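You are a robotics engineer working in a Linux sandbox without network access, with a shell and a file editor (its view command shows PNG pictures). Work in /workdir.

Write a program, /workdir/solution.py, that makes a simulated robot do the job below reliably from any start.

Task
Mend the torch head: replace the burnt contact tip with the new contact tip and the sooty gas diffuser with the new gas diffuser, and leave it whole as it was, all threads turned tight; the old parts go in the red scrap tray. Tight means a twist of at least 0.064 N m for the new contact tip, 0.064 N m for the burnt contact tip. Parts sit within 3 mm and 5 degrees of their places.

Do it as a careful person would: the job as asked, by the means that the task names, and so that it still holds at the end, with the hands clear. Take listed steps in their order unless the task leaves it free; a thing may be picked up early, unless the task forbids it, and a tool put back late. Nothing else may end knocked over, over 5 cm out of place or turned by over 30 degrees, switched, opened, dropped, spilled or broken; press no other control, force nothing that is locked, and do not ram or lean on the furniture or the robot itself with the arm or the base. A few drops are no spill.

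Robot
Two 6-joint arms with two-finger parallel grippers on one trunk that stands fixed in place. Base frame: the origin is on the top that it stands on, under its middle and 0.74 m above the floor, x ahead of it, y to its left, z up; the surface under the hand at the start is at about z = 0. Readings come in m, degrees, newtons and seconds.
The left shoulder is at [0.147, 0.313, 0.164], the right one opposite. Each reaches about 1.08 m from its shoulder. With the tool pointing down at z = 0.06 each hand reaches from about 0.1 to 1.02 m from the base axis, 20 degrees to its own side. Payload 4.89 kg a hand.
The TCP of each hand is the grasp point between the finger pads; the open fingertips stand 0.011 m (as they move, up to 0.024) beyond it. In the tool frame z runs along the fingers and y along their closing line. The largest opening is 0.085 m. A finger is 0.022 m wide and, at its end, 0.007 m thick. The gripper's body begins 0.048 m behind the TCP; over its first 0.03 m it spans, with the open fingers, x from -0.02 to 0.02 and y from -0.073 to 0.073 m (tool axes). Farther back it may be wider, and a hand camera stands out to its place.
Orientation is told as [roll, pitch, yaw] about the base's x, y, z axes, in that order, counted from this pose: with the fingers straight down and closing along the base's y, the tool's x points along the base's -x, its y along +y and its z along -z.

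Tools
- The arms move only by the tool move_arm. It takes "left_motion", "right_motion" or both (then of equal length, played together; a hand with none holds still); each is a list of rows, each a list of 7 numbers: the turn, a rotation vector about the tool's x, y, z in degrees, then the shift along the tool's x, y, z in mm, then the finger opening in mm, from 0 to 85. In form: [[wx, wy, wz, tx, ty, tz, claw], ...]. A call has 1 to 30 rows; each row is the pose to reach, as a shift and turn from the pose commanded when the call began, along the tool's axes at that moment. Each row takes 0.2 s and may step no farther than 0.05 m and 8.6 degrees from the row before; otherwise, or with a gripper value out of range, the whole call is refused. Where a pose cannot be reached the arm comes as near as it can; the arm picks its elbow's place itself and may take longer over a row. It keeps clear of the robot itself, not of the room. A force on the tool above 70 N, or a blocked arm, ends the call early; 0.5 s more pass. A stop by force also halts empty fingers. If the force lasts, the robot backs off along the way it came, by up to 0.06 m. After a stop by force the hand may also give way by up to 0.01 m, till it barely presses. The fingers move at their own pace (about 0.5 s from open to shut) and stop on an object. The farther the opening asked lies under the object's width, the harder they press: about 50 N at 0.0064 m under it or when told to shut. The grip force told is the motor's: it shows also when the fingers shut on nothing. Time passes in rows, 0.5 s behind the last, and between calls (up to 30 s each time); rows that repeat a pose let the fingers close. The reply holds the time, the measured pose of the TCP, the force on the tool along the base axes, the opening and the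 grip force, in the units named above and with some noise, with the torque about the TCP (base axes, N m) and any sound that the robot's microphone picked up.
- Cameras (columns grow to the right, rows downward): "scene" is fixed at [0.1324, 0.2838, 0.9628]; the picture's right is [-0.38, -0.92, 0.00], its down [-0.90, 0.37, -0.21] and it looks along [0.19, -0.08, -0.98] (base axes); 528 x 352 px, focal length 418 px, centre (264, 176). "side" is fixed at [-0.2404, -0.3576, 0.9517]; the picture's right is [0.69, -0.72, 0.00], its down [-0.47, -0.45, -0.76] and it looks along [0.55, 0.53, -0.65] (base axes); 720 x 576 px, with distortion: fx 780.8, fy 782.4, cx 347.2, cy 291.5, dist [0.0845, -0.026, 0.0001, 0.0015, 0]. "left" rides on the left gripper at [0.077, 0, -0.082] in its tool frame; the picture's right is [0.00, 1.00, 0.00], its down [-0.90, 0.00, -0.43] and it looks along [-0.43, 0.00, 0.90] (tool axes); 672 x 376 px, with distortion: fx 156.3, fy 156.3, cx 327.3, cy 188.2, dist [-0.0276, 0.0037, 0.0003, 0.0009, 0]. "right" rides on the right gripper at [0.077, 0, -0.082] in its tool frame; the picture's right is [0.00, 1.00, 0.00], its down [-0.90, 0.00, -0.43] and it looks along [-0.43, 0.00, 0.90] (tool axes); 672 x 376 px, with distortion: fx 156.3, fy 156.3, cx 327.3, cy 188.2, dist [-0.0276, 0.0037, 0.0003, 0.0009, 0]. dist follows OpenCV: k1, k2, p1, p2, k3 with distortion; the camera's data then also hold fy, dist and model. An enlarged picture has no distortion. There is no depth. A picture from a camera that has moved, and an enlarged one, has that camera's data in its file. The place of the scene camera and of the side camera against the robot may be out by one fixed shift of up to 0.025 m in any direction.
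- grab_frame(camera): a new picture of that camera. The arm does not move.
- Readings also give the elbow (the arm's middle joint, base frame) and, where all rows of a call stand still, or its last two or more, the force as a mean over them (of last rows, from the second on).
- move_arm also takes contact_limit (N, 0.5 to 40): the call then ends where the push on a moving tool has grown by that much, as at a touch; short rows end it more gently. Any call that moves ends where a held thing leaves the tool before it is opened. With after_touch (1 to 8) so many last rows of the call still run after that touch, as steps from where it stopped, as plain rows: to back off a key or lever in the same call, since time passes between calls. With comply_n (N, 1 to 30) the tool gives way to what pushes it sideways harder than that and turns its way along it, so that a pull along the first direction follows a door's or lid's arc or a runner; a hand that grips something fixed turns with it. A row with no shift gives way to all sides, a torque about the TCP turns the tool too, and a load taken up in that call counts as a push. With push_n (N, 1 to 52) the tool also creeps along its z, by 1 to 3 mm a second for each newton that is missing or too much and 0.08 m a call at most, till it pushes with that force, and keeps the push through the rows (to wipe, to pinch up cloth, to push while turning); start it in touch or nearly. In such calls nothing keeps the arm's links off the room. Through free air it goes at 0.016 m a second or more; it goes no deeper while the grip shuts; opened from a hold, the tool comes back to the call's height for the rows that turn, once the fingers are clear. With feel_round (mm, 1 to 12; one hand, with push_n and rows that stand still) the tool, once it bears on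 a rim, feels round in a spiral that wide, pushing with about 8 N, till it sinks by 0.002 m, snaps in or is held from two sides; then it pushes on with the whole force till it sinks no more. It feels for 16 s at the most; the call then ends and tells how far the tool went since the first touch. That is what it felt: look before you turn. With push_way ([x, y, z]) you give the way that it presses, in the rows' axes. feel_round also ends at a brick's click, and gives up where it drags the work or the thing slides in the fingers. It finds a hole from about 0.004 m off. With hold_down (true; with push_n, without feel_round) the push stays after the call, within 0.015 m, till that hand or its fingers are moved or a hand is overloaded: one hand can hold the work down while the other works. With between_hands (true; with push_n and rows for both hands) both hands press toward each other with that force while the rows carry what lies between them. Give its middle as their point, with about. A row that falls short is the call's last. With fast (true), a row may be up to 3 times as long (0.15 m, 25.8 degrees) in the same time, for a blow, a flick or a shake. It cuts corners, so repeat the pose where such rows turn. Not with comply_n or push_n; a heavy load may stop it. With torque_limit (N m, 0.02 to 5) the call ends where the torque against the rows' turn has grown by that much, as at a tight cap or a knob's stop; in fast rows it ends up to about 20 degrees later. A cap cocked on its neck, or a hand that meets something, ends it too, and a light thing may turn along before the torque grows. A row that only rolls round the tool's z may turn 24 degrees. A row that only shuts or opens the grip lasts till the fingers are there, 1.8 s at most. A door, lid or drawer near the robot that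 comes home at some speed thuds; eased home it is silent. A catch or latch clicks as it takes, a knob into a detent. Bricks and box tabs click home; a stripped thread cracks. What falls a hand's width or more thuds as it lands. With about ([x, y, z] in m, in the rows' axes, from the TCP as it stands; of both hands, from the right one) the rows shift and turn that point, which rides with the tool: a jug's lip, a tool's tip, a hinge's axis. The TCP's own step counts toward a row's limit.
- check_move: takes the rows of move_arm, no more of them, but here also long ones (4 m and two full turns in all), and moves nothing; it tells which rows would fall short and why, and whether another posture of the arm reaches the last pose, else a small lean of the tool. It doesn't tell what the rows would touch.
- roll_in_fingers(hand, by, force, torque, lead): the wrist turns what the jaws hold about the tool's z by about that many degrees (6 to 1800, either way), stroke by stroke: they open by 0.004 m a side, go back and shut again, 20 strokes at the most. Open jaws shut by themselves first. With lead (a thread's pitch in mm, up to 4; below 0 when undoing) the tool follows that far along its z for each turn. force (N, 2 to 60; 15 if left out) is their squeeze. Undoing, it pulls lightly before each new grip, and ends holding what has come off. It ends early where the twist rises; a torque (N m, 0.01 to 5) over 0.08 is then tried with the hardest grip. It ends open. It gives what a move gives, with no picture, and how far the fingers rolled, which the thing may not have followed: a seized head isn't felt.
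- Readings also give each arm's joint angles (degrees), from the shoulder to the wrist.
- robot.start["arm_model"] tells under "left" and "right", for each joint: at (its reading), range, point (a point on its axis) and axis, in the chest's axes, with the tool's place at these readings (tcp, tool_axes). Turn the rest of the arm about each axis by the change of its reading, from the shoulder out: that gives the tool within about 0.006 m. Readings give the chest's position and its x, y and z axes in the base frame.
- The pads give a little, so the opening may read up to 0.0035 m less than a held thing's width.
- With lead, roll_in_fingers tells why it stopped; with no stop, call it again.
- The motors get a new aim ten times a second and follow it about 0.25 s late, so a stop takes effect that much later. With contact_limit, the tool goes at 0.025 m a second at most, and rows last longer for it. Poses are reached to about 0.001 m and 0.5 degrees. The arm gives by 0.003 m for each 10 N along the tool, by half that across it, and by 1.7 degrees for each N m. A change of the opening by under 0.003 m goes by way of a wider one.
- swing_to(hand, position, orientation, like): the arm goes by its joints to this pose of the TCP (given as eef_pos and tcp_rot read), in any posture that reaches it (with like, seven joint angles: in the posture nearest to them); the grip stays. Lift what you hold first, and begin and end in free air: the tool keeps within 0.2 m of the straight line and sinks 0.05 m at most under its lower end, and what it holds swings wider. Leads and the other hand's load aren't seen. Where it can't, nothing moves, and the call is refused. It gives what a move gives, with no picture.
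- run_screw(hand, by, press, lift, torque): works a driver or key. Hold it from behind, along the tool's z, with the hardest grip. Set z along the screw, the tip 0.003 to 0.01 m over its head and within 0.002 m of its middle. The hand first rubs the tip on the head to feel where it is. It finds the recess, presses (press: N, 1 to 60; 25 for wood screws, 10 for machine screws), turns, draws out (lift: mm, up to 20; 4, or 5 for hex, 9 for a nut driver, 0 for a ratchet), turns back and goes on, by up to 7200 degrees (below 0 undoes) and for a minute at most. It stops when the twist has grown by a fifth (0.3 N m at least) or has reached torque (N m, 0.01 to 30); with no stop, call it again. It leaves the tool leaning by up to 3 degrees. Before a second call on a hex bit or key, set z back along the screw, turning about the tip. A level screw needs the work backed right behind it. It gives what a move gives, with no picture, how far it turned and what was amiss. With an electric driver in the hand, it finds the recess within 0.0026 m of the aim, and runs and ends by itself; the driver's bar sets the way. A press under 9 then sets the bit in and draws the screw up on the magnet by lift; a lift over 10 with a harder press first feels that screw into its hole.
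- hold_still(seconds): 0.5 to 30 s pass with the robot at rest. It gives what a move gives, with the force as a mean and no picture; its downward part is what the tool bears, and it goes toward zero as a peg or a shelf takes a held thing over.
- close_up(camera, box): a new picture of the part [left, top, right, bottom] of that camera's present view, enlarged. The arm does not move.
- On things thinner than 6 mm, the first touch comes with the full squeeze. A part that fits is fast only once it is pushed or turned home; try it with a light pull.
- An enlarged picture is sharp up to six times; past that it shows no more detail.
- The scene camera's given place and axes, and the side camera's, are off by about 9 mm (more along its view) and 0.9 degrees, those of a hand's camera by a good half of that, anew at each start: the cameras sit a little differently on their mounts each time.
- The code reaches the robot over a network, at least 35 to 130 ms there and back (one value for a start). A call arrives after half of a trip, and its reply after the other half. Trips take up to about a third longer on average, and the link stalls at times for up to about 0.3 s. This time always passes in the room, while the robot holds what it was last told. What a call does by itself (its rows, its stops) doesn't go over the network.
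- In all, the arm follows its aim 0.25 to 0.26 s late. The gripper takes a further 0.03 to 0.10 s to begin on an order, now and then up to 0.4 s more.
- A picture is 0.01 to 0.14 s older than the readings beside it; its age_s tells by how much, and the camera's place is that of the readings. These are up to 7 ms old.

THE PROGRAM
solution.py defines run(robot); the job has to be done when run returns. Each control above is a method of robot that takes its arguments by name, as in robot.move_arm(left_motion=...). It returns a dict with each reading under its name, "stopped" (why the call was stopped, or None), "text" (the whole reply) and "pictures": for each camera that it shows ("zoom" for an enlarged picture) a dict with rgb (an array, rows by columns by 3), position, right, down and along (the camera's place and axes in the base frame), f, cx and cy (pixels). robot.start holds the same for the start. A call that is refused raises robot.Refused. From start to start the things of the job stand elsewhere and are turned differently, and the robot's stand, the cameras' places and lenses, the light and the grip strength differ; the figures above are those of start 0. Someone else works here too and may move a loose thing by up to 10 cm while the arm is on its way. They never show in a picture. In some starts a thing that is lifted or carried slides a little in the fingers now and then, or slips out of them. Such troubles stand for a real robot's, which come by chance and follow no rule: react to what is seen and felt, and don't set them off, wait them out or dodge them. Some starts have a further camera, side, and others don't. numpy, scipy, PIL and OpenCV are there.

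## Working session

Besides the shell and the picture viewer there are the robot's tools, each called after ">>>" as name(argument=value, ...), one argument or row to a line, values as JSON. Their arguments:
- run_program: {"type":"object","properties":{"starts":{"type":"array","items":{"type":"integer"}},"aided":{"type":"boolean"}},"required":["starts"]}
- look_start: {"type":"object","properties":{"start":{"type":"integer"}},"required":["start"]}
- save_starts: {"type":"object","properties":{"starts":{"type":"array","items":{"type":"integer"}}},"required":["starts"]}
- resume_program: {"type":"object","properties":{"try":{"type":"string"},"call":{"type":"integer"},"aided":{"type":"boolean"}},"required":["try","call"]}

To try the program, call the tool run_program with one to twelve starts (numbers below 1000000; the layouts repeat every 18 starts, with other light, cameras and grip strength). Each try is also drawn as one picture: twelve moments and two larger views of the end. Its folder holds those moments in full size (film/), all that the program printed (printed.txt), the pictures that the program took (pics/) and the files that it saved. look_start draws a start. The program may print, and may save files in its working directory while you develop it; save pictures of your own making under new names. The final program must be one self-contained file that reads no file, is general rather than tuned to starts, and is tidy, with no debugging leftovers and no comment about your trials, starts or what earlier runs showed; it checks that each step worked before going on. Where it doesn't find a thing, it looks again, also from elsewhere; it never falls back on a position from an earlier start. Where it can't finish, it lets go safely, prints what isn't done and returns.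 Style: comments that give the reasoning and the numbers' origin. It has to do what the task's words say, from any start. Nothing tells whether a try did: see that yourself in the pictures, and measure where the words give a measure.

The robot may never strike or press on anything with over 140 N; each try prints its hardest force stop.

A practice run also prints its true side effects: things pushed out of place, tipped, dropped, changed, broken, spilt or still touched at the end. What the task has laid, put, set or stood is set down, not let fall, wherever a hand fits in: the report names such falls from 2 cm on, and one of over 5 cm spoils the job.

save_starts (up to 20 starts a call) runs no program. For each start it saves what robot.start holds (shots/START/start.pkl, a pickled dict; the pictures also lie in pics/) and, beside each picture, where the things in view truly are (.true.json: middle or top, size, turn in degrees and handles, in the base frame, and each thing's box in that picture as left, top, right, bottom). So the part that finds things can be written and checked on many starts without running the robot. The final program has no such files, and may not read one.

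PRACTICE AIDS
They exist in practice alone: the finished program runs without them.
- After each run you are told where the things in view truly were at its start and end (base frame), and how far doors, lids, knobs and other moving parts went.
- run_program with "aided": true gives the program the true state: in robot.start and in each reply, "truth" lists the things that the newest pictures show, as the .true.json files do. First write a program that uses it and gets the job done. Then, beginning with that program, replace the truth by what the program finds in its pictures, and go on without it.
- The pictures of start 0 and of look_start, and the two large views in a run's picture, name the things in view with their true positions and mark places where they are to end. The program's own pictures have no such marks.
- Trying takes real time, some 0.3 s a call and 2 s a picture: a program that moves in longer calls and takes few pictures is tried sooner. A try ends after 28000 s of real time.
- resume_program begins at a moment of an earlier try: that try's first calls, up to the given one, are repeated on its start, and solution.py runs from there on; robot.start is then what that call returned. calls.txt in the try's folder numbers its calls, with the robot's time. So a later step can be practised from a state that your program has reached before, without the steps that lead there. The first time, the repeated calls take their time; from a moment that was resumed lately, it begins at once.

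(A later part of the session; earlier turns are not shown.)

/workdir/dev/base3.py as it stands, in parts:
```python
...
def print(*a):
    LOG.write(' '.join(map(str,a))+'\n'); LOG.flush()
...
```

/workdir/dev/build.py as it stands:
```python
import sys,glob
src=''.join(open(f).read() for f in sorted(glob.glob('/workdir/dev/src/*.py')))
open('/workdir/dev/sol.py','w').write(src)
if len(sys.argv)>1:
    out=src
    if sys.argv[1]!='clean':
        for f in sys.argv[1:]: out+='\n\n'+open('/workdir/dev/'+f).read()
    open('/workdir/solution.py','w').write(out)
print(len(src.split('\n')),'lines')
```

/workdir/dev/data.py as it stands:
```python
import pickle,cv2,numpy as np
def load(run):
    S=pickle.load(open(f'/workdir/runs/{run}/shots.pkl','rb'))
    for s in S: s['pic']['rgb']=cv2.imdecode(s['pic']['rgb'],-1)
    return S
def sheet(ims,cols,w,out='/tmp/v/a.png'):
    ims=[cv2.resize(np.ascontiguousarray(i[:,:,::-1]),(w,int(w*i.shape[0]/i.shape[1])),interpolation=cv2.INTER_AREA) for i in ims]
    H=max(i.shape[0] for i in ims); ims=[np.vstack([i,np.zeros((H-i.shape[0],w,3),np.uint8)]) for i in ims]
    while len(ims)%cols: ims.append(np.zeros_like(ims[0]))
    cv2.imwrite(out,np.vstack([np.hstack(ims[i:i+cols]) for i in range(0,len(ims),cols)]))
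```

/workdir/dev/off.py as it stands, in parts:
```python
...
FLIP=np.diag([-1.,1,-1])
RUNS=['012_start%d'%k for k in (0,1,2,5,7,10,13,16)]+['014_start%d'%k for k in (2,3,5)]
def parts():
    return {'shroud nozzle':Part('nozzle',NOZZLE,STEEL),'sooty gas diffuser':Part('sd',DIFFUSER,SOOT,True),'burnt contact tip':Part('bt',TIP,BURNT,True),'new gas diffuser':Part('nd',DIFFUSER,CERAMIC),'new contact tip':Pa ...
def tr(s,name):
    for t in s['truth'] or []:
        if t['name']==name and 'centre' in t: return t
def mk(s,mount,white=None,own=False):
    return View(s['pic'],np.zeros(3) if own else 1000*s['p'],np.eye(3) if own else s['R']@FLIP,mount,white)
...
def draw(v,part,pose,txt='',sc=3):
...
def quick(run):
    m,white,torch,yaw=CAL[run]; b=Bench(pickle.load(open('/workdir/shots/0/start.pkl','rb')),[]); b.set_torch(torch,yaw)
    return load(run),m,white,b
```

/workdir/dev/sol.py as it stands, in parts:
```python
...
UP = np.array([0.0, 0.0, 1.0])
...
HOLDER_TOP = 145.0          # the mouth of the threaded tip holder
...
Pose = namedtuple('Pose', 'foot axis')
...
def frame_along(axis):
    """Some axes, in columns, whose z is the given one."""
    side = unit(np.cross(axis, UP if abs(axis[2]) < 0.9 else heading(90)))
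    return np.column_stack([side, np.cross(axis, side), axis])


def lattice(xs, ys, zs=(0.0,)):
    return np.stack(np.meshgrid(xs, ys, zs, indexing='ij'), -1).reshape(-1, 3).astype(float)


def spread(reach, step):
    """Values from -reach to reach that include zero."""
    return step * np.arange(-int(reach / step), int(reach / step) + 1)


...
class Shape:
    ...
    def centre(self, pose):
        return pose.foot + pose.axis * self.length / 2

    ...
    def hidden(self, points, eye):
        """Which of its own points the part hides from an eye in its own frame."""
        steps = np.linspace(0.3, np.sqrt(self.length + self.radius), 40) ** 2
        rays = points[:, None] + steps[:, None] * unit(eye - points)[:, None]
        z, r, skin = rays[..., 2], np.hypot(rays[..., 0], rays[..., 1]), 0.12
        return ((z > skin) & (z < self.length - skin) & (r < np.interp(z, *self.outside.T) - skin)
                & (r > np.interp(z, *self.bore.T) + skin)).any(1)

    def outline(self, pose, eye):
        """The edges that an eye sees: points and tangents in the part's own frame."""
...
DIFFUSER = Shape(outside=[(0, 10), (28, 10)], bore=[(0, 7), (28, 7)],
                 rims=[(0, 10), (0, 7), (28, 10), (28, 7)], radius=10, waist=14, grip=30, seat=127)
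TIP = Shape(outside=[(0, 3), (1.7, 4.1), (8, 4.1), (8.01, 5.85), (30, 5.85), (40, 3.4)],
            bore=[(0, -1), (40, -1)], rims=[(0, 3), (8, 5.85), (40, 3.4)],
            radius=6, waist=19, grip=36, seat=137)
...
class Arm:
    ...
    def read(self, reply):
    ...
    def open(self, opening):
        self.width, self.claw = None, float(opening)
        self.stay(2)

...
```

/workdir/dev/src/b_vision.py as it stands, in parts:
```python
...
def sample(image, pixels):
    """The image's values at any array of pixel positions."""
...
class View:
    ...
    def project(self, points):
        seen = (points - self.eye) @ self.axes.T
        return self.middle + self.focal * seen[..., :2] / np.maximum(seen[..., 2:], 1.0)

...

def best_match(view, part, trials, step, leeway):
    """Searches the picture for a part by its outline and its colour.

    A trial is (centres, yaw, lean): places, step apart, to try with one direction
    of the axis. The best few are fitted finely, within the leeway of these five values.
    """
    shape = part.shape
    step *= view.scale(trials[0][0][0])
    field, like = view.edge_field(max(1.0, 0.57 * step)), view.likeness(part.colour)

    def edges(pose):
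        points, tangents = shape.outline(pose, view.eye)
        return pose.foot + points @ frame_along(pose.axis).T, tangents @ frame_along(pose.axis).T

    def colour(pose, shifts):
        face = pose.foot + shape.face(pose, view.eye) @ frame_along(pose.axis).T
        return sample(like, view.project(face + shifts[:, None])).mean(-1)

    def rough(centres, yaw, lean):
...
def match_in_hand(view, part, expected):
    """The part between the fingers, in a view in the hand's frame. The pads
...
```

View /tmp/v/a.png

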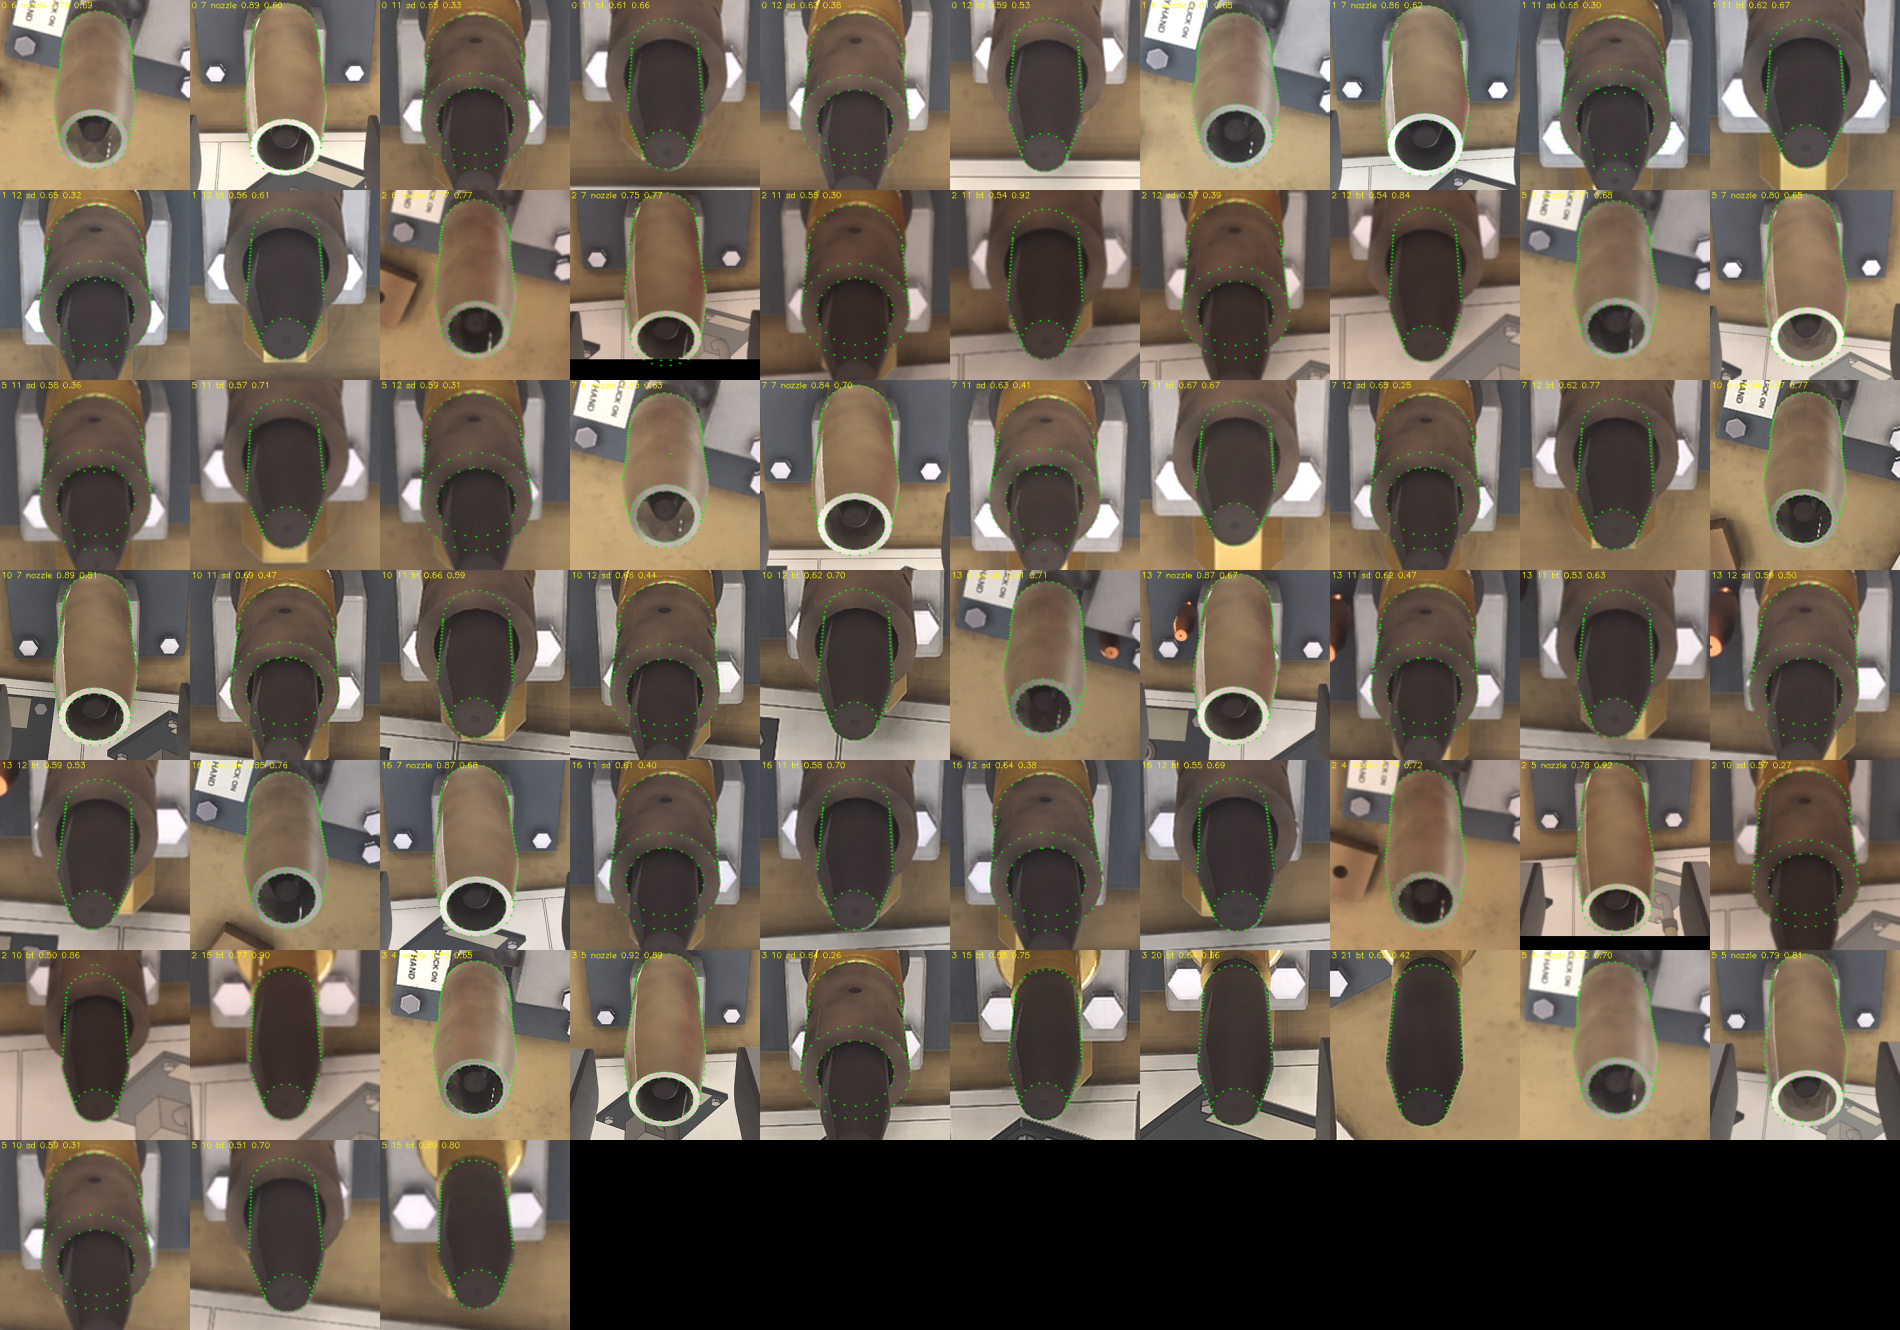

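```bash
cd /workdir; python3 - <<'EOF'
p='dev/src/b_vision.py'; s=open(p).read()
s=s.replace('''def best_match(view, part, trials, step, leeway):''','''def best_match(view, part, trials, step, leeway, tip=None):''')
s=s.replace('''    of the axis. The best few are fitted finely, within the leeway of these five values.
''','''    of the axis. The best few are fitted finely, within the leeway of these five values.
    tip is the foot of a standing contact tip that hides some of the part.
''')
s=s.replace('''    def edges(pose):
        points, tangents = shape.outline(pose, view.eye)
        return pose.foot + points @ frame_along(pose.axis).T, tangents @ frame_along(pose.axis).T

    def colour(pose, shifts):
        face = pose.foot + shape.face(pose, view.eye) @ frame_along(pose.axis).T
        return sample(like, view.project(face + shifts[:, None])).mean(-1)
''','''    def in_sight(points):
        return np.ones(len(points), bool) if tip is None else ~TIP.hidden(points - tip, view.eye - tip)

    def edges(pose):
        points, tangents = (vectors @ frame_along(pose.axis).T for vectors in shape.outline(pose, view.eye))
        seen = in_sight(pose.foot + points)
        return pose.foot + points[seen], tangents[seen]

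    def colour(pose, shifts):
        face = pose.foot + shape.face(pose, view.eye) @ frame_along(pose.axis).T
        return sample(like, view.project(face[in_sight(face)] + shifts[:, None])).mean(-1)
''')
s=s.replace('''    shape = part.shape
    heights = shape.length / 2 + np.arange(shape.seat - 2, HOLDER_TOP + 12, 0.5)
    return best_match(view, part, [(torch + lattice(spread(1, 0.5), spread(1, 0.5), heights), 0, 0)],
                      0.5, (0.2, 0.2, 5, 0.1, 0.5))''','''    shape = part.shape
    centres = torch + lattice(spread(1, 0.5), spread(1, 0.5), spread(2, 0.5)) + shape.length / 2 * UP
    trials = [(centres + height * UP, 0, 0) for height in np.arange(shape.seat, HOLDER_TOP + 12, 4)]
    return best_match(view, part, trials, 0.5, (0.2, 0.2, 5, 0.1, 0.5),
                      tip=torch + TIP.seat * UP if shape is DIFFUSER else None)''')
open(p,'w').write(s)
EOF
python3 dev/build.py; python3 /tmp/o8.py | grep -E "torch|sooty" | cut -c1-150
cat > /tmp/o9.py <<'EOF'
import sys; sys.path.insert(0,'/workdir/dev')
from off import *
ims=[]; P=parts()
for run in RUNS:
    S,m,white,b=quick(run); n={}
    for i,s in enumerate(S):
        kind,_,nm=s['tag'].partition(' ')
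        if kind!='hand' or nm not in P: continue
        part=P[nm]; sh=part.shape
        if 1000*s['op']<2*sh.radius-4.5: continue
        T=tr(s,nm); H=s['R']@FLIP
        c=H.T@(1000*np.array(T['centre'])-1000*s['p']) if T else np.full(3,np.nan)
        v=mk(s,m,white,True); t=time.time(); M=match_in_hand(v,part,Pose(np.array([0,0,-sh.grip*1.]),UP))
        e=sh.centre(M.pose)-c; lean=np.degrees(np.arctan2(M.pose.axis[0],M.pose.axis[2]))
        print(run[9:],i,part.name[:3],f'{time.time()-t:.1f}s met {M.met:.2f} col {M.likeness:.2f} foot',M.pose.foot,'err',e,f'lean {lean:.1f} tilt',T and T['tilt'])
        n[nm]=n.get(nm,0)+1
        if n[nm]<=2: ims.append(draw(v,part,M.pose,f'{run[9:]} {i} {M.met:.2f} {M.likeness:.2f}'))
sheet(ims,10,190)
EOF
rm -f /tmp/v/a.png; python3 /tmp/o9.py > /tmp/o9.txt; wc -l /tmp/o9.txt; awk 'NR%2==0' /tmp/o9.txt | head -70
```

```text
1461 lines
0 11 torch old   z 217 no 0.18/0.56 +20.0  | sd 0.73/0.44 +1.8* | bt 0.61/0.66 -2.0* | nd 0.73/0.00 +1.0  | nt 0.61/0.00 -2.0 
0 12 near sooty  z 206 no 0.23/0.49 +6.0  | sd 0.75/0.51 +1.4* | bt 0.61/0.53 -1.8* | nd 0.75/0.00 +1.4  | nt 0.61/0.00 -1.8 
1 11 torch old   z 220 no 0.24/0.50 +30.4  | sd 0.76/0.40 +2.3* | bt 0.62/0.68 +1.6* | nd 0.75/0.00 +2.1  | nt 0.62/0.00 +1.6 
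1 12 near sooty  z 207 no 0.23/0.40 +6.1  | sd 0.78/0.43 +1.9* | bt 0.58/0.62 +1.2* | nd 0.77/0.00 +1.7  | nt 0.58/0.00 +1.2 
2 11 torch old   z 221 no 0.15/0.85 +28.0  | sd 0.66/0.41 +1.6* | bt 0.54/0.92 -1.8* | nd 0.66/0.00 +1.6  | nt 0.54/0.00 -1.8 
2 12 near sooty  z 208 no 0.20/0.72 +10.1  | sd 0.66/0.52 +1.3* | bt 0.55/0.85 +0.9* | nd 0.66/0.00 +1.3  | nt 0.55/0.00 +0.9 
5 11 torch old   z 221 no 0.19/0.71 +30.7  | sd 0.69/0.49 +1.8* | bt 0.57/0.71 -2.0* | nd 0.69/0.00 +1.8  | nt 0.57/0.00 -2.0 
5 12 near sooty  z 206 no 0.20/0.73 +16.8  | sd 0.71/0.42 +1.2* | bt 0.54/0.74 +0.6* | nd 0.71/0.00 +1.2  | nt 0.54/0.00 +0.6 
7 11 torch old   z 220 no 0.26/0.54 +34.0  | sd 0.75/0.54 +1.7* | bt 0.67/0.67 -1.2* | nd 0.75/0.00 +1.7  | nt 0.67/0.00 -1.2 
7 12 near sooty  z 207 no 0.18/0.60 +24.1  | sd 0.76/0.34 +1.6* | bt 0.62/0.77 -2.1* | nd 0.76/0.00 +1.6  | nt 0.62/0.00 -2.1 
10 11 torch old   z 220 no 0.21/0.73 +18.3  | sd 0.79/0.64 +2.4* | bt 0.66/0.59 -1.3* | nd 0.80/0.00 +0.9  | nt 0.66/0.00 -1.3 
10 12 near sooty  z 206 no 0.23/0.70 +4.7  | sd 0.77/0.59 +1.5* | bt 0.63/0.70 +0.9* | nd 0.77/0.00 +1.5  | nt 0.63/0.00 +0.9 
13 11 torch old   z 220 no 0.20/0.60 +17.8  | sd 0.69/0.62 +2.3* | bt 0.57/0.63 +1.7* | nd 0.68/0.00 +2.3  | nt 0.57/0.00 +1.7 
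13 12 near sooty  z 207 no 0.20/0.52 +12.4  | sd 0.70/0.67 +2.1* | bt 0.59/0.53 -1.4* | nd 0.70/0.00 +2.1  | nt 0.59/0.00 -1.4 
16 11 torch old   z 216 no 0.24/0.55 +8.3  | sd 0.72/0.54 +1.8* | bt 0.60/0.70 +1.3* | nd 0.72/0.00 +1.8  | nt 0.60/0.00 +1.3 
16 12 near sooty  z 206 no 0.24/0.55 +7.5  | sd 0.74/0.50 +1.9* | bt 0.55/0.69 +1.8* | nd 0.74/0.00 +1.9  | nt 0.55/0.00 +1.8 
2 10 near sooty  z 197 no 0.13/0.87 +33.5  | sd 0.71/0.39 +1.0* | bt 0.52/0.86 +0.5* | nd 0.71/0.00 +1.0  | nt 0.52/0.00 +0.5 
2 15 torch burnt z 211 no 0.20/0.82 +20.2  | sd 0.36/0.12 -1.5  | bt 0.81/0.89 +0.4* | nd 0.34/0.13 +2.4  | nt 0.81/0.00 +0.4 
2 20 torch bare  z 200 no 0.14/0.64 +14.4  | sd 0.31/0.02 +2.4  | bt 0.19/0.00 -1.8  | nd 0.31/0.06 +2.4  | nt 0.19/0.00 -1.8 
2 21 torch bare  z 199 no 0.07/0.08 +29.1  | sd 0.32/0.02 -1.1  | bt 0.17/0.00 +3.4  | nd 0.32/0.00 -1.1  | nt 0.17/0.00 +3.4 
3 10 near sooty  z 197 no 0.25/0.40 +12.1  | sd 0.75/0.35 +1.8* | bt 0.58/0.75 +1.4* | nd 0.75/0.00 +1.8  | nt 0.58/0.00 +1.4 
3 15 torch burnt z 210 no 0.23/0.35 +34.8  | sd 0.40/0.03 -0.5  | bt 0.85/0.75 +1.2* | nd 0.40/0.11 +2.1  | nt 0.85/0.00 +1.2 
3 20 torch bare  z 201 no 0.20/0.43 +0.5  | sd 0.32/0.05 +1.9  | bt 0.82/0.66 +6.1* | nd 0.34/0.18 -2.3  | nt 0.82/0.00 +6.1 
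3 21 torch bare  z 201 no 0.15/0.11 +7.9  | sd 0.34/0.00 -1.6  | bt 0.81/0.42 +5.9* | nd 0.34/0.00 -1.6  | nt 0.81/0.00 +5.9 
5 10 near sooty  z 197 no 0.16/0.82 +13.7  | sd 0.69/0.41 +0.7* | bt 0.53/0.70 +0.8* | nd 0.69/0.00 +0.7  | nt 0.53/0.00 +0.8 
5 13 lie sooty g z 129 no 0.16/0.23 +29.7  | sd 0.34/0.00 +2.5  | bt 0.36/0.58 +0.9  | nd 0.34/0.00 +2.5  | nt 0.46/0.00 -0.0 
5 14 lie sooty g z 129 no 0.14/0.00 +28.4  | sd 0.22/0.00 -1.7  | bt 0.33/0.19 +5.4  | nd 0.22/0.00 -1.7  | nt 0.33/0.00 +5.4 
5 15 torch burnt z 210 no 0.18/0.86 +34.6  | sd 0.48/0.01 -0.7  | bt 0.80/0.80 +0.8* | nd 0.46/0.17 +0.7  | nt 0.80/0.00 +0.8 
5 20 torch bare  z 199 no 0.17/0.71 +11.8  | sd 0.28/0.07 +0.4  | bt 0.33/0.06 +2.5  | nd 0.14/0.39 +29.2  | nt 0.33/0.00 +2.5 
5 21 torch bare  z 200 no 0.12/0.06 -1.8  | sd 0.30/0.00 -1.3  | bt 0.15/0.00 +0.3  | nd 0.30/0.00 -1.3  | nt 0.15/0.00 +0.3 
116 /tmp/o9.txt
0 9 noz 0.8s met 0.59 col 0.02 foot [  1.67   0.2  -45.08] err [ 0.77  0.51 -0.29] lean -1.1 tilt 0
0 14 sd 0.7s met 0.65 col 0.23 foot [  0.31   0.08 -29.52] err [ 0.42  0.48 -0.32] lean -0.5 tilt 0
0 18 nd 0.5s met 0.72 col 0.59 foot [ -0.6    0.01 -30.02] err [-0.19  0.41 -0.11] lean -0.2 tilt 0
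0 22 noz 0.5s met 0.65 col 0.31 foot [  0.22  -0.11 -45.37] err [0.78 0.23 0.03] lean 0.2 tilt 0
0 24 noz 0.5s met 0.64 col 0.30 foot [  0.2   -0.11 -45.33] err [ 0.13 -0.24 -1.23] lean 0.1 tilt 0
0 28 nd 0.5s met 0.75 col 0.60 foot [ -0.43   0.07 -29.75] err [-0.82  0.21  0.15] lean -0.7 tilt 0
0 32 noz 0.5s met 0.64 col 0.25 foot [  0.98   0.11 -45.49] err [ 0.23 -0.16 -0.39] lean 0.3 tilt 0
0 34 noz 0.5s met 0.42 col 0.02 foot [  6.37   0.01 -51.68] err [ 41.76 -15.63 210.73] lean -8.6 tilt 90
1 9 noz 0.5s met 0.69 col 0.36 foot [  1.8    0.21 -45.83] err [ 1.21  0.2  -0.83] lean -1.0 tilt 0
1 14 sd 0.5s met 0.70 col 0.37 foot [  0.07   0.09 -30.1 ] err [-0.89  0.32  0.7 ] lean 0.0 tilt 0
1 18 nt 0.5s met 0.75 col 0.83 foot [  9.94   0.07 -39.23] err [ 5.81 -0.2  -3.98] lean -9.0 tilt 1
1 22 noz 0.5s met 0.78 col 0.41 foot [ -0.2    0.04 -45.62] err [-0.33  0.04 -0.32] lean -0.0 tilt 0
1 24 noz 0.5s met 0.74 col 0.29 foot [ -0.23   0.05 -45.57] err [-0.26  0.42  0.23] lean -0.0 tilt 0
1 28 nt 0.5s met 0.76 col 0.81 foot [  9.61   0.13 -41.28] err [ 6.88  0.4  -4.23] lean -9.0 tilt 0
1 32 noz 0.7s met 0.69 col 0.37 foot [  0.29   0.28 -45.34] err [ 0.5  -0.02 -0.13] lean -0.2 tilt 0
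1 34 noz 0.5s met 0.69 col 0.40 foot [  2.16   0.3  -45.9 ] err [ 1.08  0.3  -1.21] lean -1.0 tilt 0
2 9 noz 0.6s met 0.35 col 0.05 foot [  3.05   0.16 -50.93] err [ 3.77 -0.24 -6.53] lean 0.3 tilt 0
2 14 sd 0.6s met 0.64 col 0.50 foot [ -0.71   0.03 -29.65] err [-0.51  0.16 -0.56] lean 0.2 tilt 0
2 18 nt 0.5s met 0.66 col 0.91 foot [ 11.95   0.03 -40.51] err [ 8.85 -0.14 -4.9 ] lean -9.8 tilt 1
2 22 nd 0.5s met 0.60 col 0.54 foot [ -0.04  -0.03 -29.31] err [-0.88  0.38  0.49] lean 0.2 tilt 1
2 24 nd 0.5s met 0.61 col 0.66 foot [ -0.05  -0.03 -29.29] err [-0.74 -0.33  0.41] lean 0.1 tilt 1
2 28 noz 0.6s met 0.19 col 0.32 foot [  5.12  -0.05 -29.84] err [ 0.82  0.09 15.13] lean -6.2 tilt 0
2 32 nt 0.6s met 0.56 col 0.70 foot [ 10.46  -0.09 -39.71] err [ 6.59 -0.39 -3.07] lean -9.2 tilt 0
2 34 nt 0.4s met 0.56 col 0.83 foot [ 12.15  -0.08 -39.62] err [ 7.39 -0.12 -3.3 ] lean -11.2 tilt 1
2 38 nd 0.5s met 0.64 col 0.75 foot [ -0.63   0.09 -29.39] err [-0.56  0.49  0.31] lean -0.1 tilt 0
2 42 noz 0.5s met 0.18 col 0.14 foot [  6.89   0.25 -58.54] err [  0.64  -0.02 -13.77] lean -9.5 tilt 0
2 44 noz 0.7s met 0.22 col 0.20 foot [  6.4    0.43 -57.92] err [  0.02   1.08 -14.15] lean -9.7 tilt 0
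5 9 noz 0.8s met 0.23 col 0.69 foot [ 10.94  -0.15 -32.51] err [ 0.17 -0.56 10.49] lean -16.1 tilt 1
5 14 sd 0.8s met 0.59 col 0.27 foot [ -0.16   0.13 -29.65] err [-0.22 -0.3   0.15] lean -0.4 tilt 1
5 18 nt 0.7s met 0.66 col 0.89 foot [  9.39   0.37 -39.62] err [ 7.2   0.62 -3.7 ] lean -7.6 tilt 0
5 22 noz 0.8s met 0.26 col 0.61 foot [  9.57  -0.15 -32.89] err [-0.94 -0.16 11.6 ] lean -15.1 tilt 0
5 24 noz 0.8s met 0.25 col 0.65 foot [  9.61  -0.14 -32.87] err [-0.8  -0.43 11.02] lean -15.1 tilt 0
5 28 nt 0.8s met 0.66 col 0.96 foot [ 10.08   0.41 -39.78] err [ 7.58  0.39 -4.44] lean -9.2 tilt 0
5 32 noz 0.9s met 0.22 col 0.52 foot [ 12.11  -0.1  -31.96] err [ 1.24 -0.18 11.28] lean -17.0 tilt 0
5 34 noz 0.8s met 0.24 col 0.58 foot [ 12.09  -0.1  -31.81] err [ 1.64  0.02 11.12] lean -17.1 tilt 0
7 9 noz 0.6s met 0.80 col 0.58 foot [  0.44   0.01 -45.15] err [-0.49 -0.01  0.15] lean -0.1 tilt 0
7 14 sd 0.7s met 0.68 col 0.32 foot [ -0.95   0.17 -30.39] err [-0.12  0.46  0.31] lean 0.1 tilt 0
10 8 noz 0.9s met 0.41 col 0.59 foot [ 16.09   0.07 -45.01] err [ 9.74  0.09 -0.3 ] lean -11.0 tilt 0
10 13 sd 0.8s met 0.78 col 0.43 foot [ -0.1    0.07 -31.04] err [-0.84 -0.37  0.26] lean -0.2 tilt 0
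10 17 nd 0.8s met 0.71 col 0.38 foot [ -0.88   0.06 -29.31] err [-0.69 -0.05  0.99] lean -0.4 tilt 0
10 19 nd 0.8s met 0.74 col 0.51 foot [  1.85   0.01 -31.07] err [ 1.29  0.52 -1.48] lean -2.6 tilt 0
10 23 noz 0.9s met 0.41 col 0.74 foot [ 11.08   0.43 -40.86] err [-24.61 233.55 224.72] lean -9.4 tilt 90
10 26 nd 1.0s met 0.72 col 0.77 foot [ -0.28   0.15 -28.99] err [0.03 0.67 0.31] lean -0.2 tilt 0
13 8 noz 1.1s met 0.47 col 0.53 foot [ 10.32  -0.05 -45.54] err [ 6.84  0.07 -0.11] lean -6.9 tilt 0
13 13 sd 0.9s met 0.70 col 0.47 foot [  0.55   0.04 -30.37] err [-0.45  0.01  0.33] lean -0.3 tilt 0
13 17 nd 0.8s met 0.80 col 0.82 foot [ -0.26   0.21 -28.31] err [-0.93  0.16  1.59] lean 0.0 tilt 1
13 19 nd 0.9s met 0.80 col 0.82 foot [ -0.27   0.2  -28.28] err [-1.1   0.58  1.22] lean 0.0 tilt 0
13 23 noz 0.8s met 0.48 col 0.45 foot [  9.98  -0.01 -45.44] err [ 6.29 -0.11 -0.1 ] lean -6.8 tilt 0
13 27 nd 0.8s met 0.78 col 0.82 foot [  0.27   0.06 -29.04] err [-0.21 -0.04  0.66] lean 0.1 tilt 0
13 29 nd 0.8s met 0.79 col 0.82 foot [  0.33   0.04 -29.12] err [-1.01  0.04  0.48] lean 0.1 tilt 0
13 33 noz 0.9s met 0.61 col 0.26 foot [  3.11   0.18 -46.67] err [ 2.68  0.58 -1.68] lean -1.5 tilt 0
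16 8 noz 0.9s met 0.42 col 0.38 foot [ 16.76   0.42 -43.16] err [9.81 0.36 1.53] lean -11.1 tilt 0
16 13 sd 0.8s met 0.70 col 0.44 foot [ -0.2    0.08 -29.57] err [-0.43  0.5   0.73] lean -0.3 tilt 0
16 17 noz 0.9s met 0.47 col 0.46 foot [  5.58   0.12 -45.73] err [ 3.16  0.12 -0.29] lean -3.1 tilt 0
16 19 noz 0.9s met 0.42 col 0.48 foot [  6.83   0.17 -45.71] err [ 4.46 -0.31 -0.9 ] lean -3.9 tilt 0
16 23 noz 0.8s met 0.58 col 0.02 foot [  1.31  -0.05 -44.67] err [0.05 0.07 0.02] lean -0.7 tilt 0
2 23 nt 0.9s met 0.21 col 0.36 foot [  0.19   0.28 -45.57] err [ -9.17   0.42 -11.81] lean -29.2 tilt 0
5 23 nt 0.7s met 0.55 col 0.93 foot [ 10.03   0.23 -38.94] err [ 6.69 -0.17 -3.12] lean -9.6 tilt 0
```

View /tmp/v/a.png

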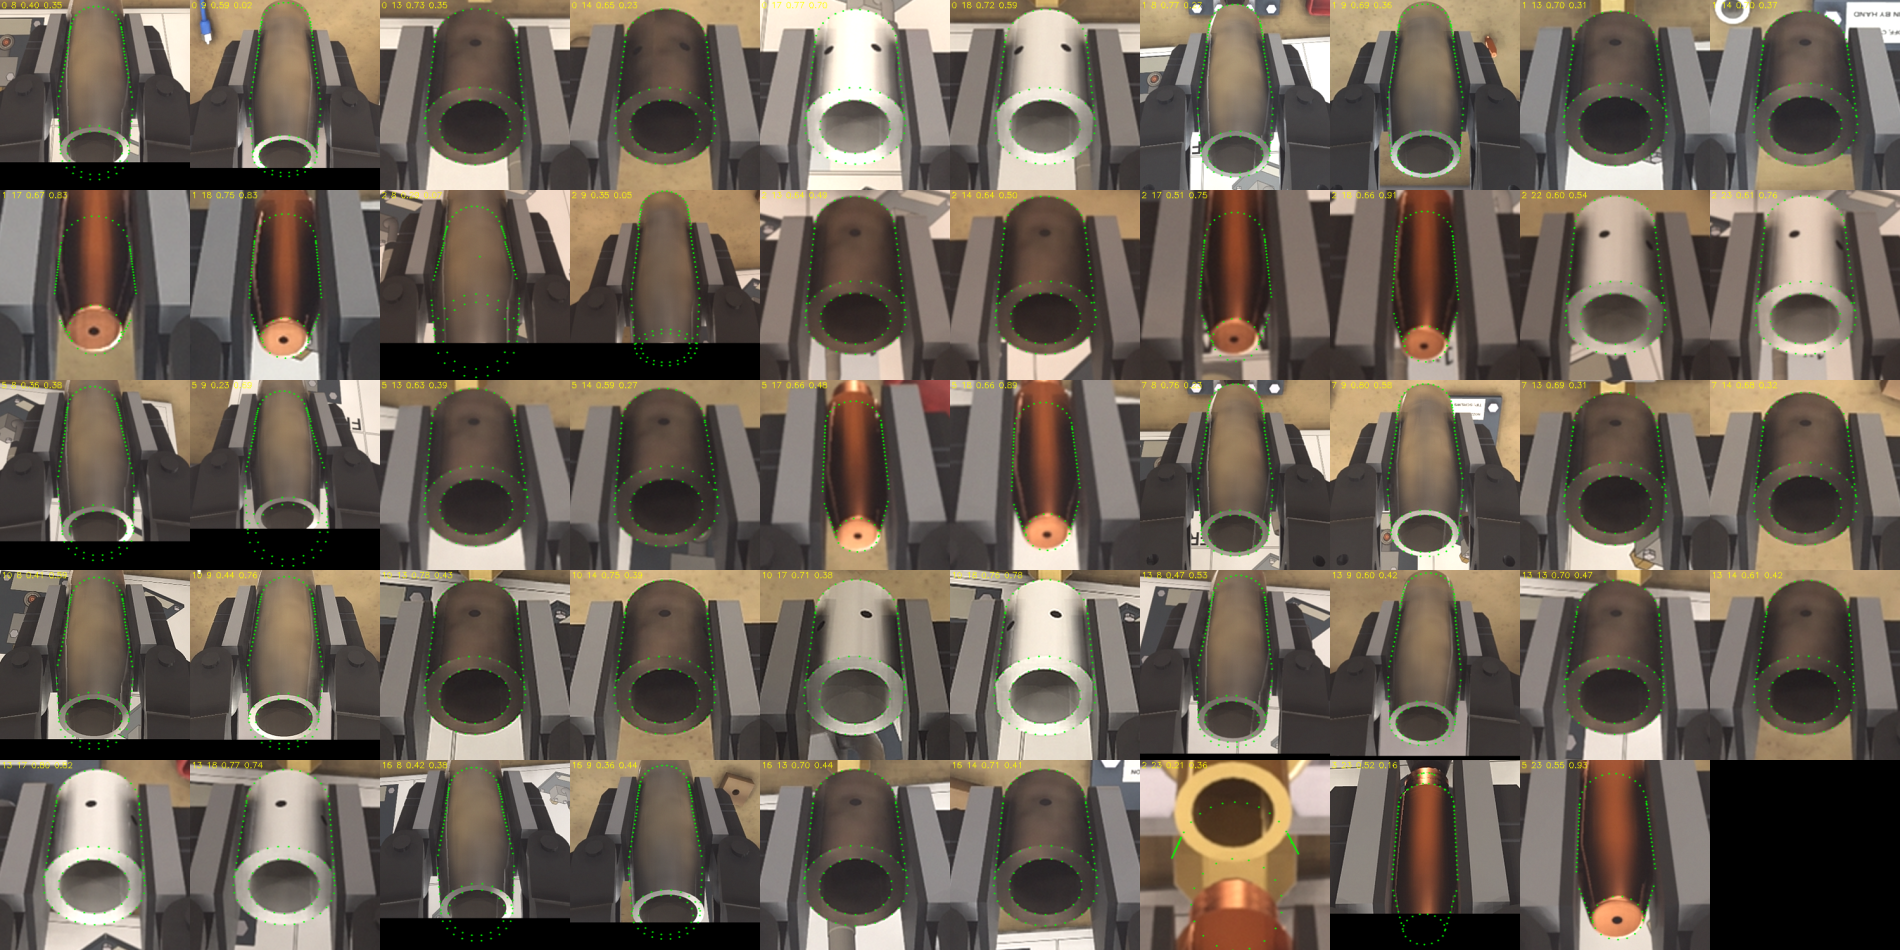

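```bash
cd /workdir; cat > /tmp/o10.py <<'EOF'
import sys; sys.path.insert(0,'/workdir/dev')
from off import *
P=parts()
for run in RUNS:
    S=load(run); last=None; line=''
    for i,s in enumerate(S):
        kind,_,nm=s['tag'].partition(' ')
        if kind!='hand' or nm not in P: 
            if line: print(line); line=''
            continue
        part=P[nm]; sh=part.shape
        T=tr(s,nm); H=s['R']@FLIP
        c=H.T@(1000*np.array(T['centre'])-1000*s['p']) if T else np.full(3,np.nan)
        if not line: line=f'{run[9:]} {i} {part.name[:3]}'
        line+=f" | {c.round(1)} t{T and T['tilt']} o{1000*s['op']:.1f}"
    if line: print(line)
EOF
python3 /tmp/o10.py; grep -n -i "slid\|slip" runs/01[234]*/printed.txt | head -20; grep -n -i "slid" runs/01[234]*/calls.txt | head
```

```text
0 8 noz | [-0.4 -0.  -6. ] t0 o27400.0 | [ 0.2 -0.3 -6.8] t0 o27400.0
0 13 sd | [ -0.1  -0.  -16.5] t0 o20700.0 | [ -0.2  -0.4 -15.2] t0 o20700.0
0 17 nd | [  0.5   0.2 -16.2] t0 o20300.0 | [ -0.4  -0.4 -15.9] t0 o20300.0 | [ -0.5   0.2 -17.4] t0 o20300.0
0 22 noz | [-0.4 -0.3 -7.4] t0 o26400.0 | [-0.2 -0.4 -7. ] t0 o26400.0 | [ 0.2  0.1 -6.1] t0 o26400.0
0 27 nd | [  0.4   0.2 -16.4] t0 o20600.0 | [  0.2  -0.1 -15.9] t0 o20600.0 | [ -0.1  -0.1 -16.2] t1 o20600.0
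0 32 noz | [ 1.   0.3 -7.1] t0 o26500.0 | [ 1.1  0.8 -6.6] t0 o26500.0 | [ -41.1   15.6 -224.8] t90 o20700.0
1 8 noz | [-0.3 -0.1 -7.1] t0 o27200.0 | [-0.1  0.  -7. ] t0 o27200.0
1 13 sd | [  0.4  -0.4 -16.6] t0 o20100.0 | [  1.   -0.2 -16.8] t0 o20100.0
1 17 nt | [  0.    0.2 -15.5] t0 o12000.0 | [  1.    0.3 -15.5] t1 o11800.0 | [  0.    0.6 -16.1] t0 o11800.0
1 22 noz | [ 0.1 -0.  -7.3] t0 o27300.0 | [-0.6  0.3 -7.7] t0 o27300.0 | [-0.  -0.4 -7.8] t0 o27300.0
1 27 nt | [ -0.2   0.2 -17.8] t0 o11700.0 | [ -0.4  -0.3 -17.3] t0 o11700.0 | [  0.4  -0.1 -18.2] t0 o11700.0
1 32 noz | [-0.4  0.3 -7.2] t0 o27400.0 | [-0.1 -0.1 -6.9] t1 o27400.0 | [ 0.4 -0.  -6.7] t0 o27400.0
2 8 noz | [-0.3  0.3 -6.4] t0 o27100.0 | [-0.5  0.4 -6.4] t0 o27100.0
2 13 sd | [ -0.4   0.5 -15.6] t0 o20300.0 | [ -0.2  -0.1 -15.1] t0 o20300.0
2 17 nt | [ -0.2  -0.3 -16.5] t1 o12000.0 | [ -0.3   0.2 -15.9] t1 o12000.0 | [  0.3   0.1 -16.1] t1 o12000.0
2 22 nd | [  0.9  -0.4 -15.8] t1 o20000.0 | [  0.9   0.  -15.9] t0 o20000.0 | [  0.7   0.3 -15.7] t1 o20000.0
2 27 noz | [ 0.  -0.  -6.9] t0 o27400.0 | [ 0.2 -0.1 -7.2] t0 o27400.0 | [ 0.1  0.2 -7.2] t0 o27400.0
2 32 nt | [  0.7   0.3 -16.9] t0 o12100.0 | [  1.1   0.3 -16.1] t0 o12100.0 | [  0.9   0.  -16.7] t1 o12100.0
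2 37 nd | [ -0.2  -0.8 -16. ] t0 o19800.0 | [ -0.1  -0.4 -15.7] t0 o19800.0 | [ -0.1  -0.1 -15.5] t1 o19800.0
2 42 noz | [-0.   0.3 -7.3] t0 o27400.0 | [-0.4  0.2 -7.3] t0 o27400.0 | [-0.  -0.7 -6.3] t0 o27400.0
5 8 noz | [-0.3  0.6 -7.4] t0 o27100.0 | [ 0.2  0.4 -6.5] t1 o27100.0
5 13 sd | [ -0.2  -0.2 -16.5] t0 o20500.0 | [ -0.    0.4 -15.8] t1 o20500.0
5 17 nt | [  0.3   0.5 -15.7] t0 o11700.0 | [ -0.4  -0.3 -16.1] t0 o11700.0 | [  0.7  -0.5 -15.7] t0 o11700.0
5 22 noz | [ 0.6  0.  -7.8] t0 o26900.0 | [ 0.5 -0.2 -6.9] t0 o26900.0 | [ 0.5  0.3 -7.2] t0 o26900.0
5 27 nt | [  0.2   0.3 -16.6] t1 o11500.0 | [ -0.7   0.  -15.6] t0 o11500.0 | [  0.6  -0.3 -16.1] t1 o11500.0
5 32 noz | [-0.2  0.1 -6.9] t0 o27000.0 | [ 0.2 -0.  -6.5] t1 o27000.0 | [-0.7 -0.1 -6.6] t0 o27000.0
7 8 noz | [ 1.   0.  -7.6] t0 o26900.0 | [ 0.9  0.  -7.3] t0 o26900.0
7 13 sd | [ -0.3  -0.4 -17.2] t1 o20300.0 | [ -0.8  -0.3 -16.7] t0 o20300.0
7 17 noz | [   1.    36.8 -224.9] t88 o20100.0
10 8 noz | [-0.9 -0.  -7.4] t0 o26800.0 | [-0.1  0.2 -8.1] t0 o26800.0
10 13 sd | [  0.7   0.4 -17.3] t0 o20400.0 | [  0.1  -0.3 -17.8] t1 o20400.0
10 17 nd | [ -0.3   0.1 -16.3] t0 o19600.0 | [ -0.6  -0.2 -16.4] t0 o19600.0 | [ -0.1  -0.5 -15.6] t0 o19600.0
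10 22 noz | [ -1.   -0.2 -35.8] t0 o26200.0 | [  29.5 -233.1 -228.1] t90 o20000.0
10 25 nd | [ -0.1   0.7 -15.7] t0 o19600.0 | [ -0.3  -0.5 -15.3] t0 o19600.0 | [  0.1  -0.3 -15.7] t0 o19600.0
13 8 noz | [-1.1 -0.1 -7.7] t0 o27200.0 | [-0.8  0.6 -7.6] t0 o27200.0
13 13 sd | [  0.9   0.  -16.7] t0 o20500.0 | [  0.    0.1 -16.6] t0 o20500.0
13 17 nd | [  0.7   0.1 -15.9] t1 o20300.0 | [  0.7   0.2 -15.2] t0 o20300.0 | [  0.8  -0.4 -15.5] t0 o20300.0
13 22 noz | [-0.7 -0.2 -7.2] t0 o27200.0 | [-0.8  0.1 -7.6] t0 o27200.0 | [-0.9 -0.1 -7.8] t0 o27200.0
13 27 nd | [  0.5   0.1 -15.7] t0 o20200.0 | [  0.6  -0.2 -15.5] t0 o20200.0 | [  1.4   0.  -15.6] t0 o20200.0
13 32 noz | [-0.7  0.3 -8.2] t0 o27100.0 | [-0.6 -0.4 -7. ] t0 o27100.0 | [-0.3  0.5 -7.7] t0 o27100.0
16 8 noz | [-0.4  0.1 -7.4] t0 o27400.0 | [-0.3  0.  -6.9] t0 o27400.0
16 13 sd | [  0.2  -0.4 -16.3] t0 o20200.0 | [  0.4  -0.1 -16. ] t0 o20200.0
16 17 noz | [ 0.3  0.  -7.5] t0 o27200.0 | [-0.  -0.7 -7.7] t0 o27200.0 | [-0.2  0.5 -6.9] t0 o27200.0
16 22 noz | [ 0.  -0.3 -7.4] t0 o27100.0 | [ 0.8 -0.1 -6.7] t0 o27100.0 | [ 0.6 -0.3 -6.6] t0 o27100.0
2 23 nt | [ -0.4  -0.1 -16.3] t0 o12000.0
3 23 nt | [-0.2 -0.4 -7.3] t5 o11900.0
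5 23 nt | [  0.    0.4 -16.1] t0 o11600.0
```

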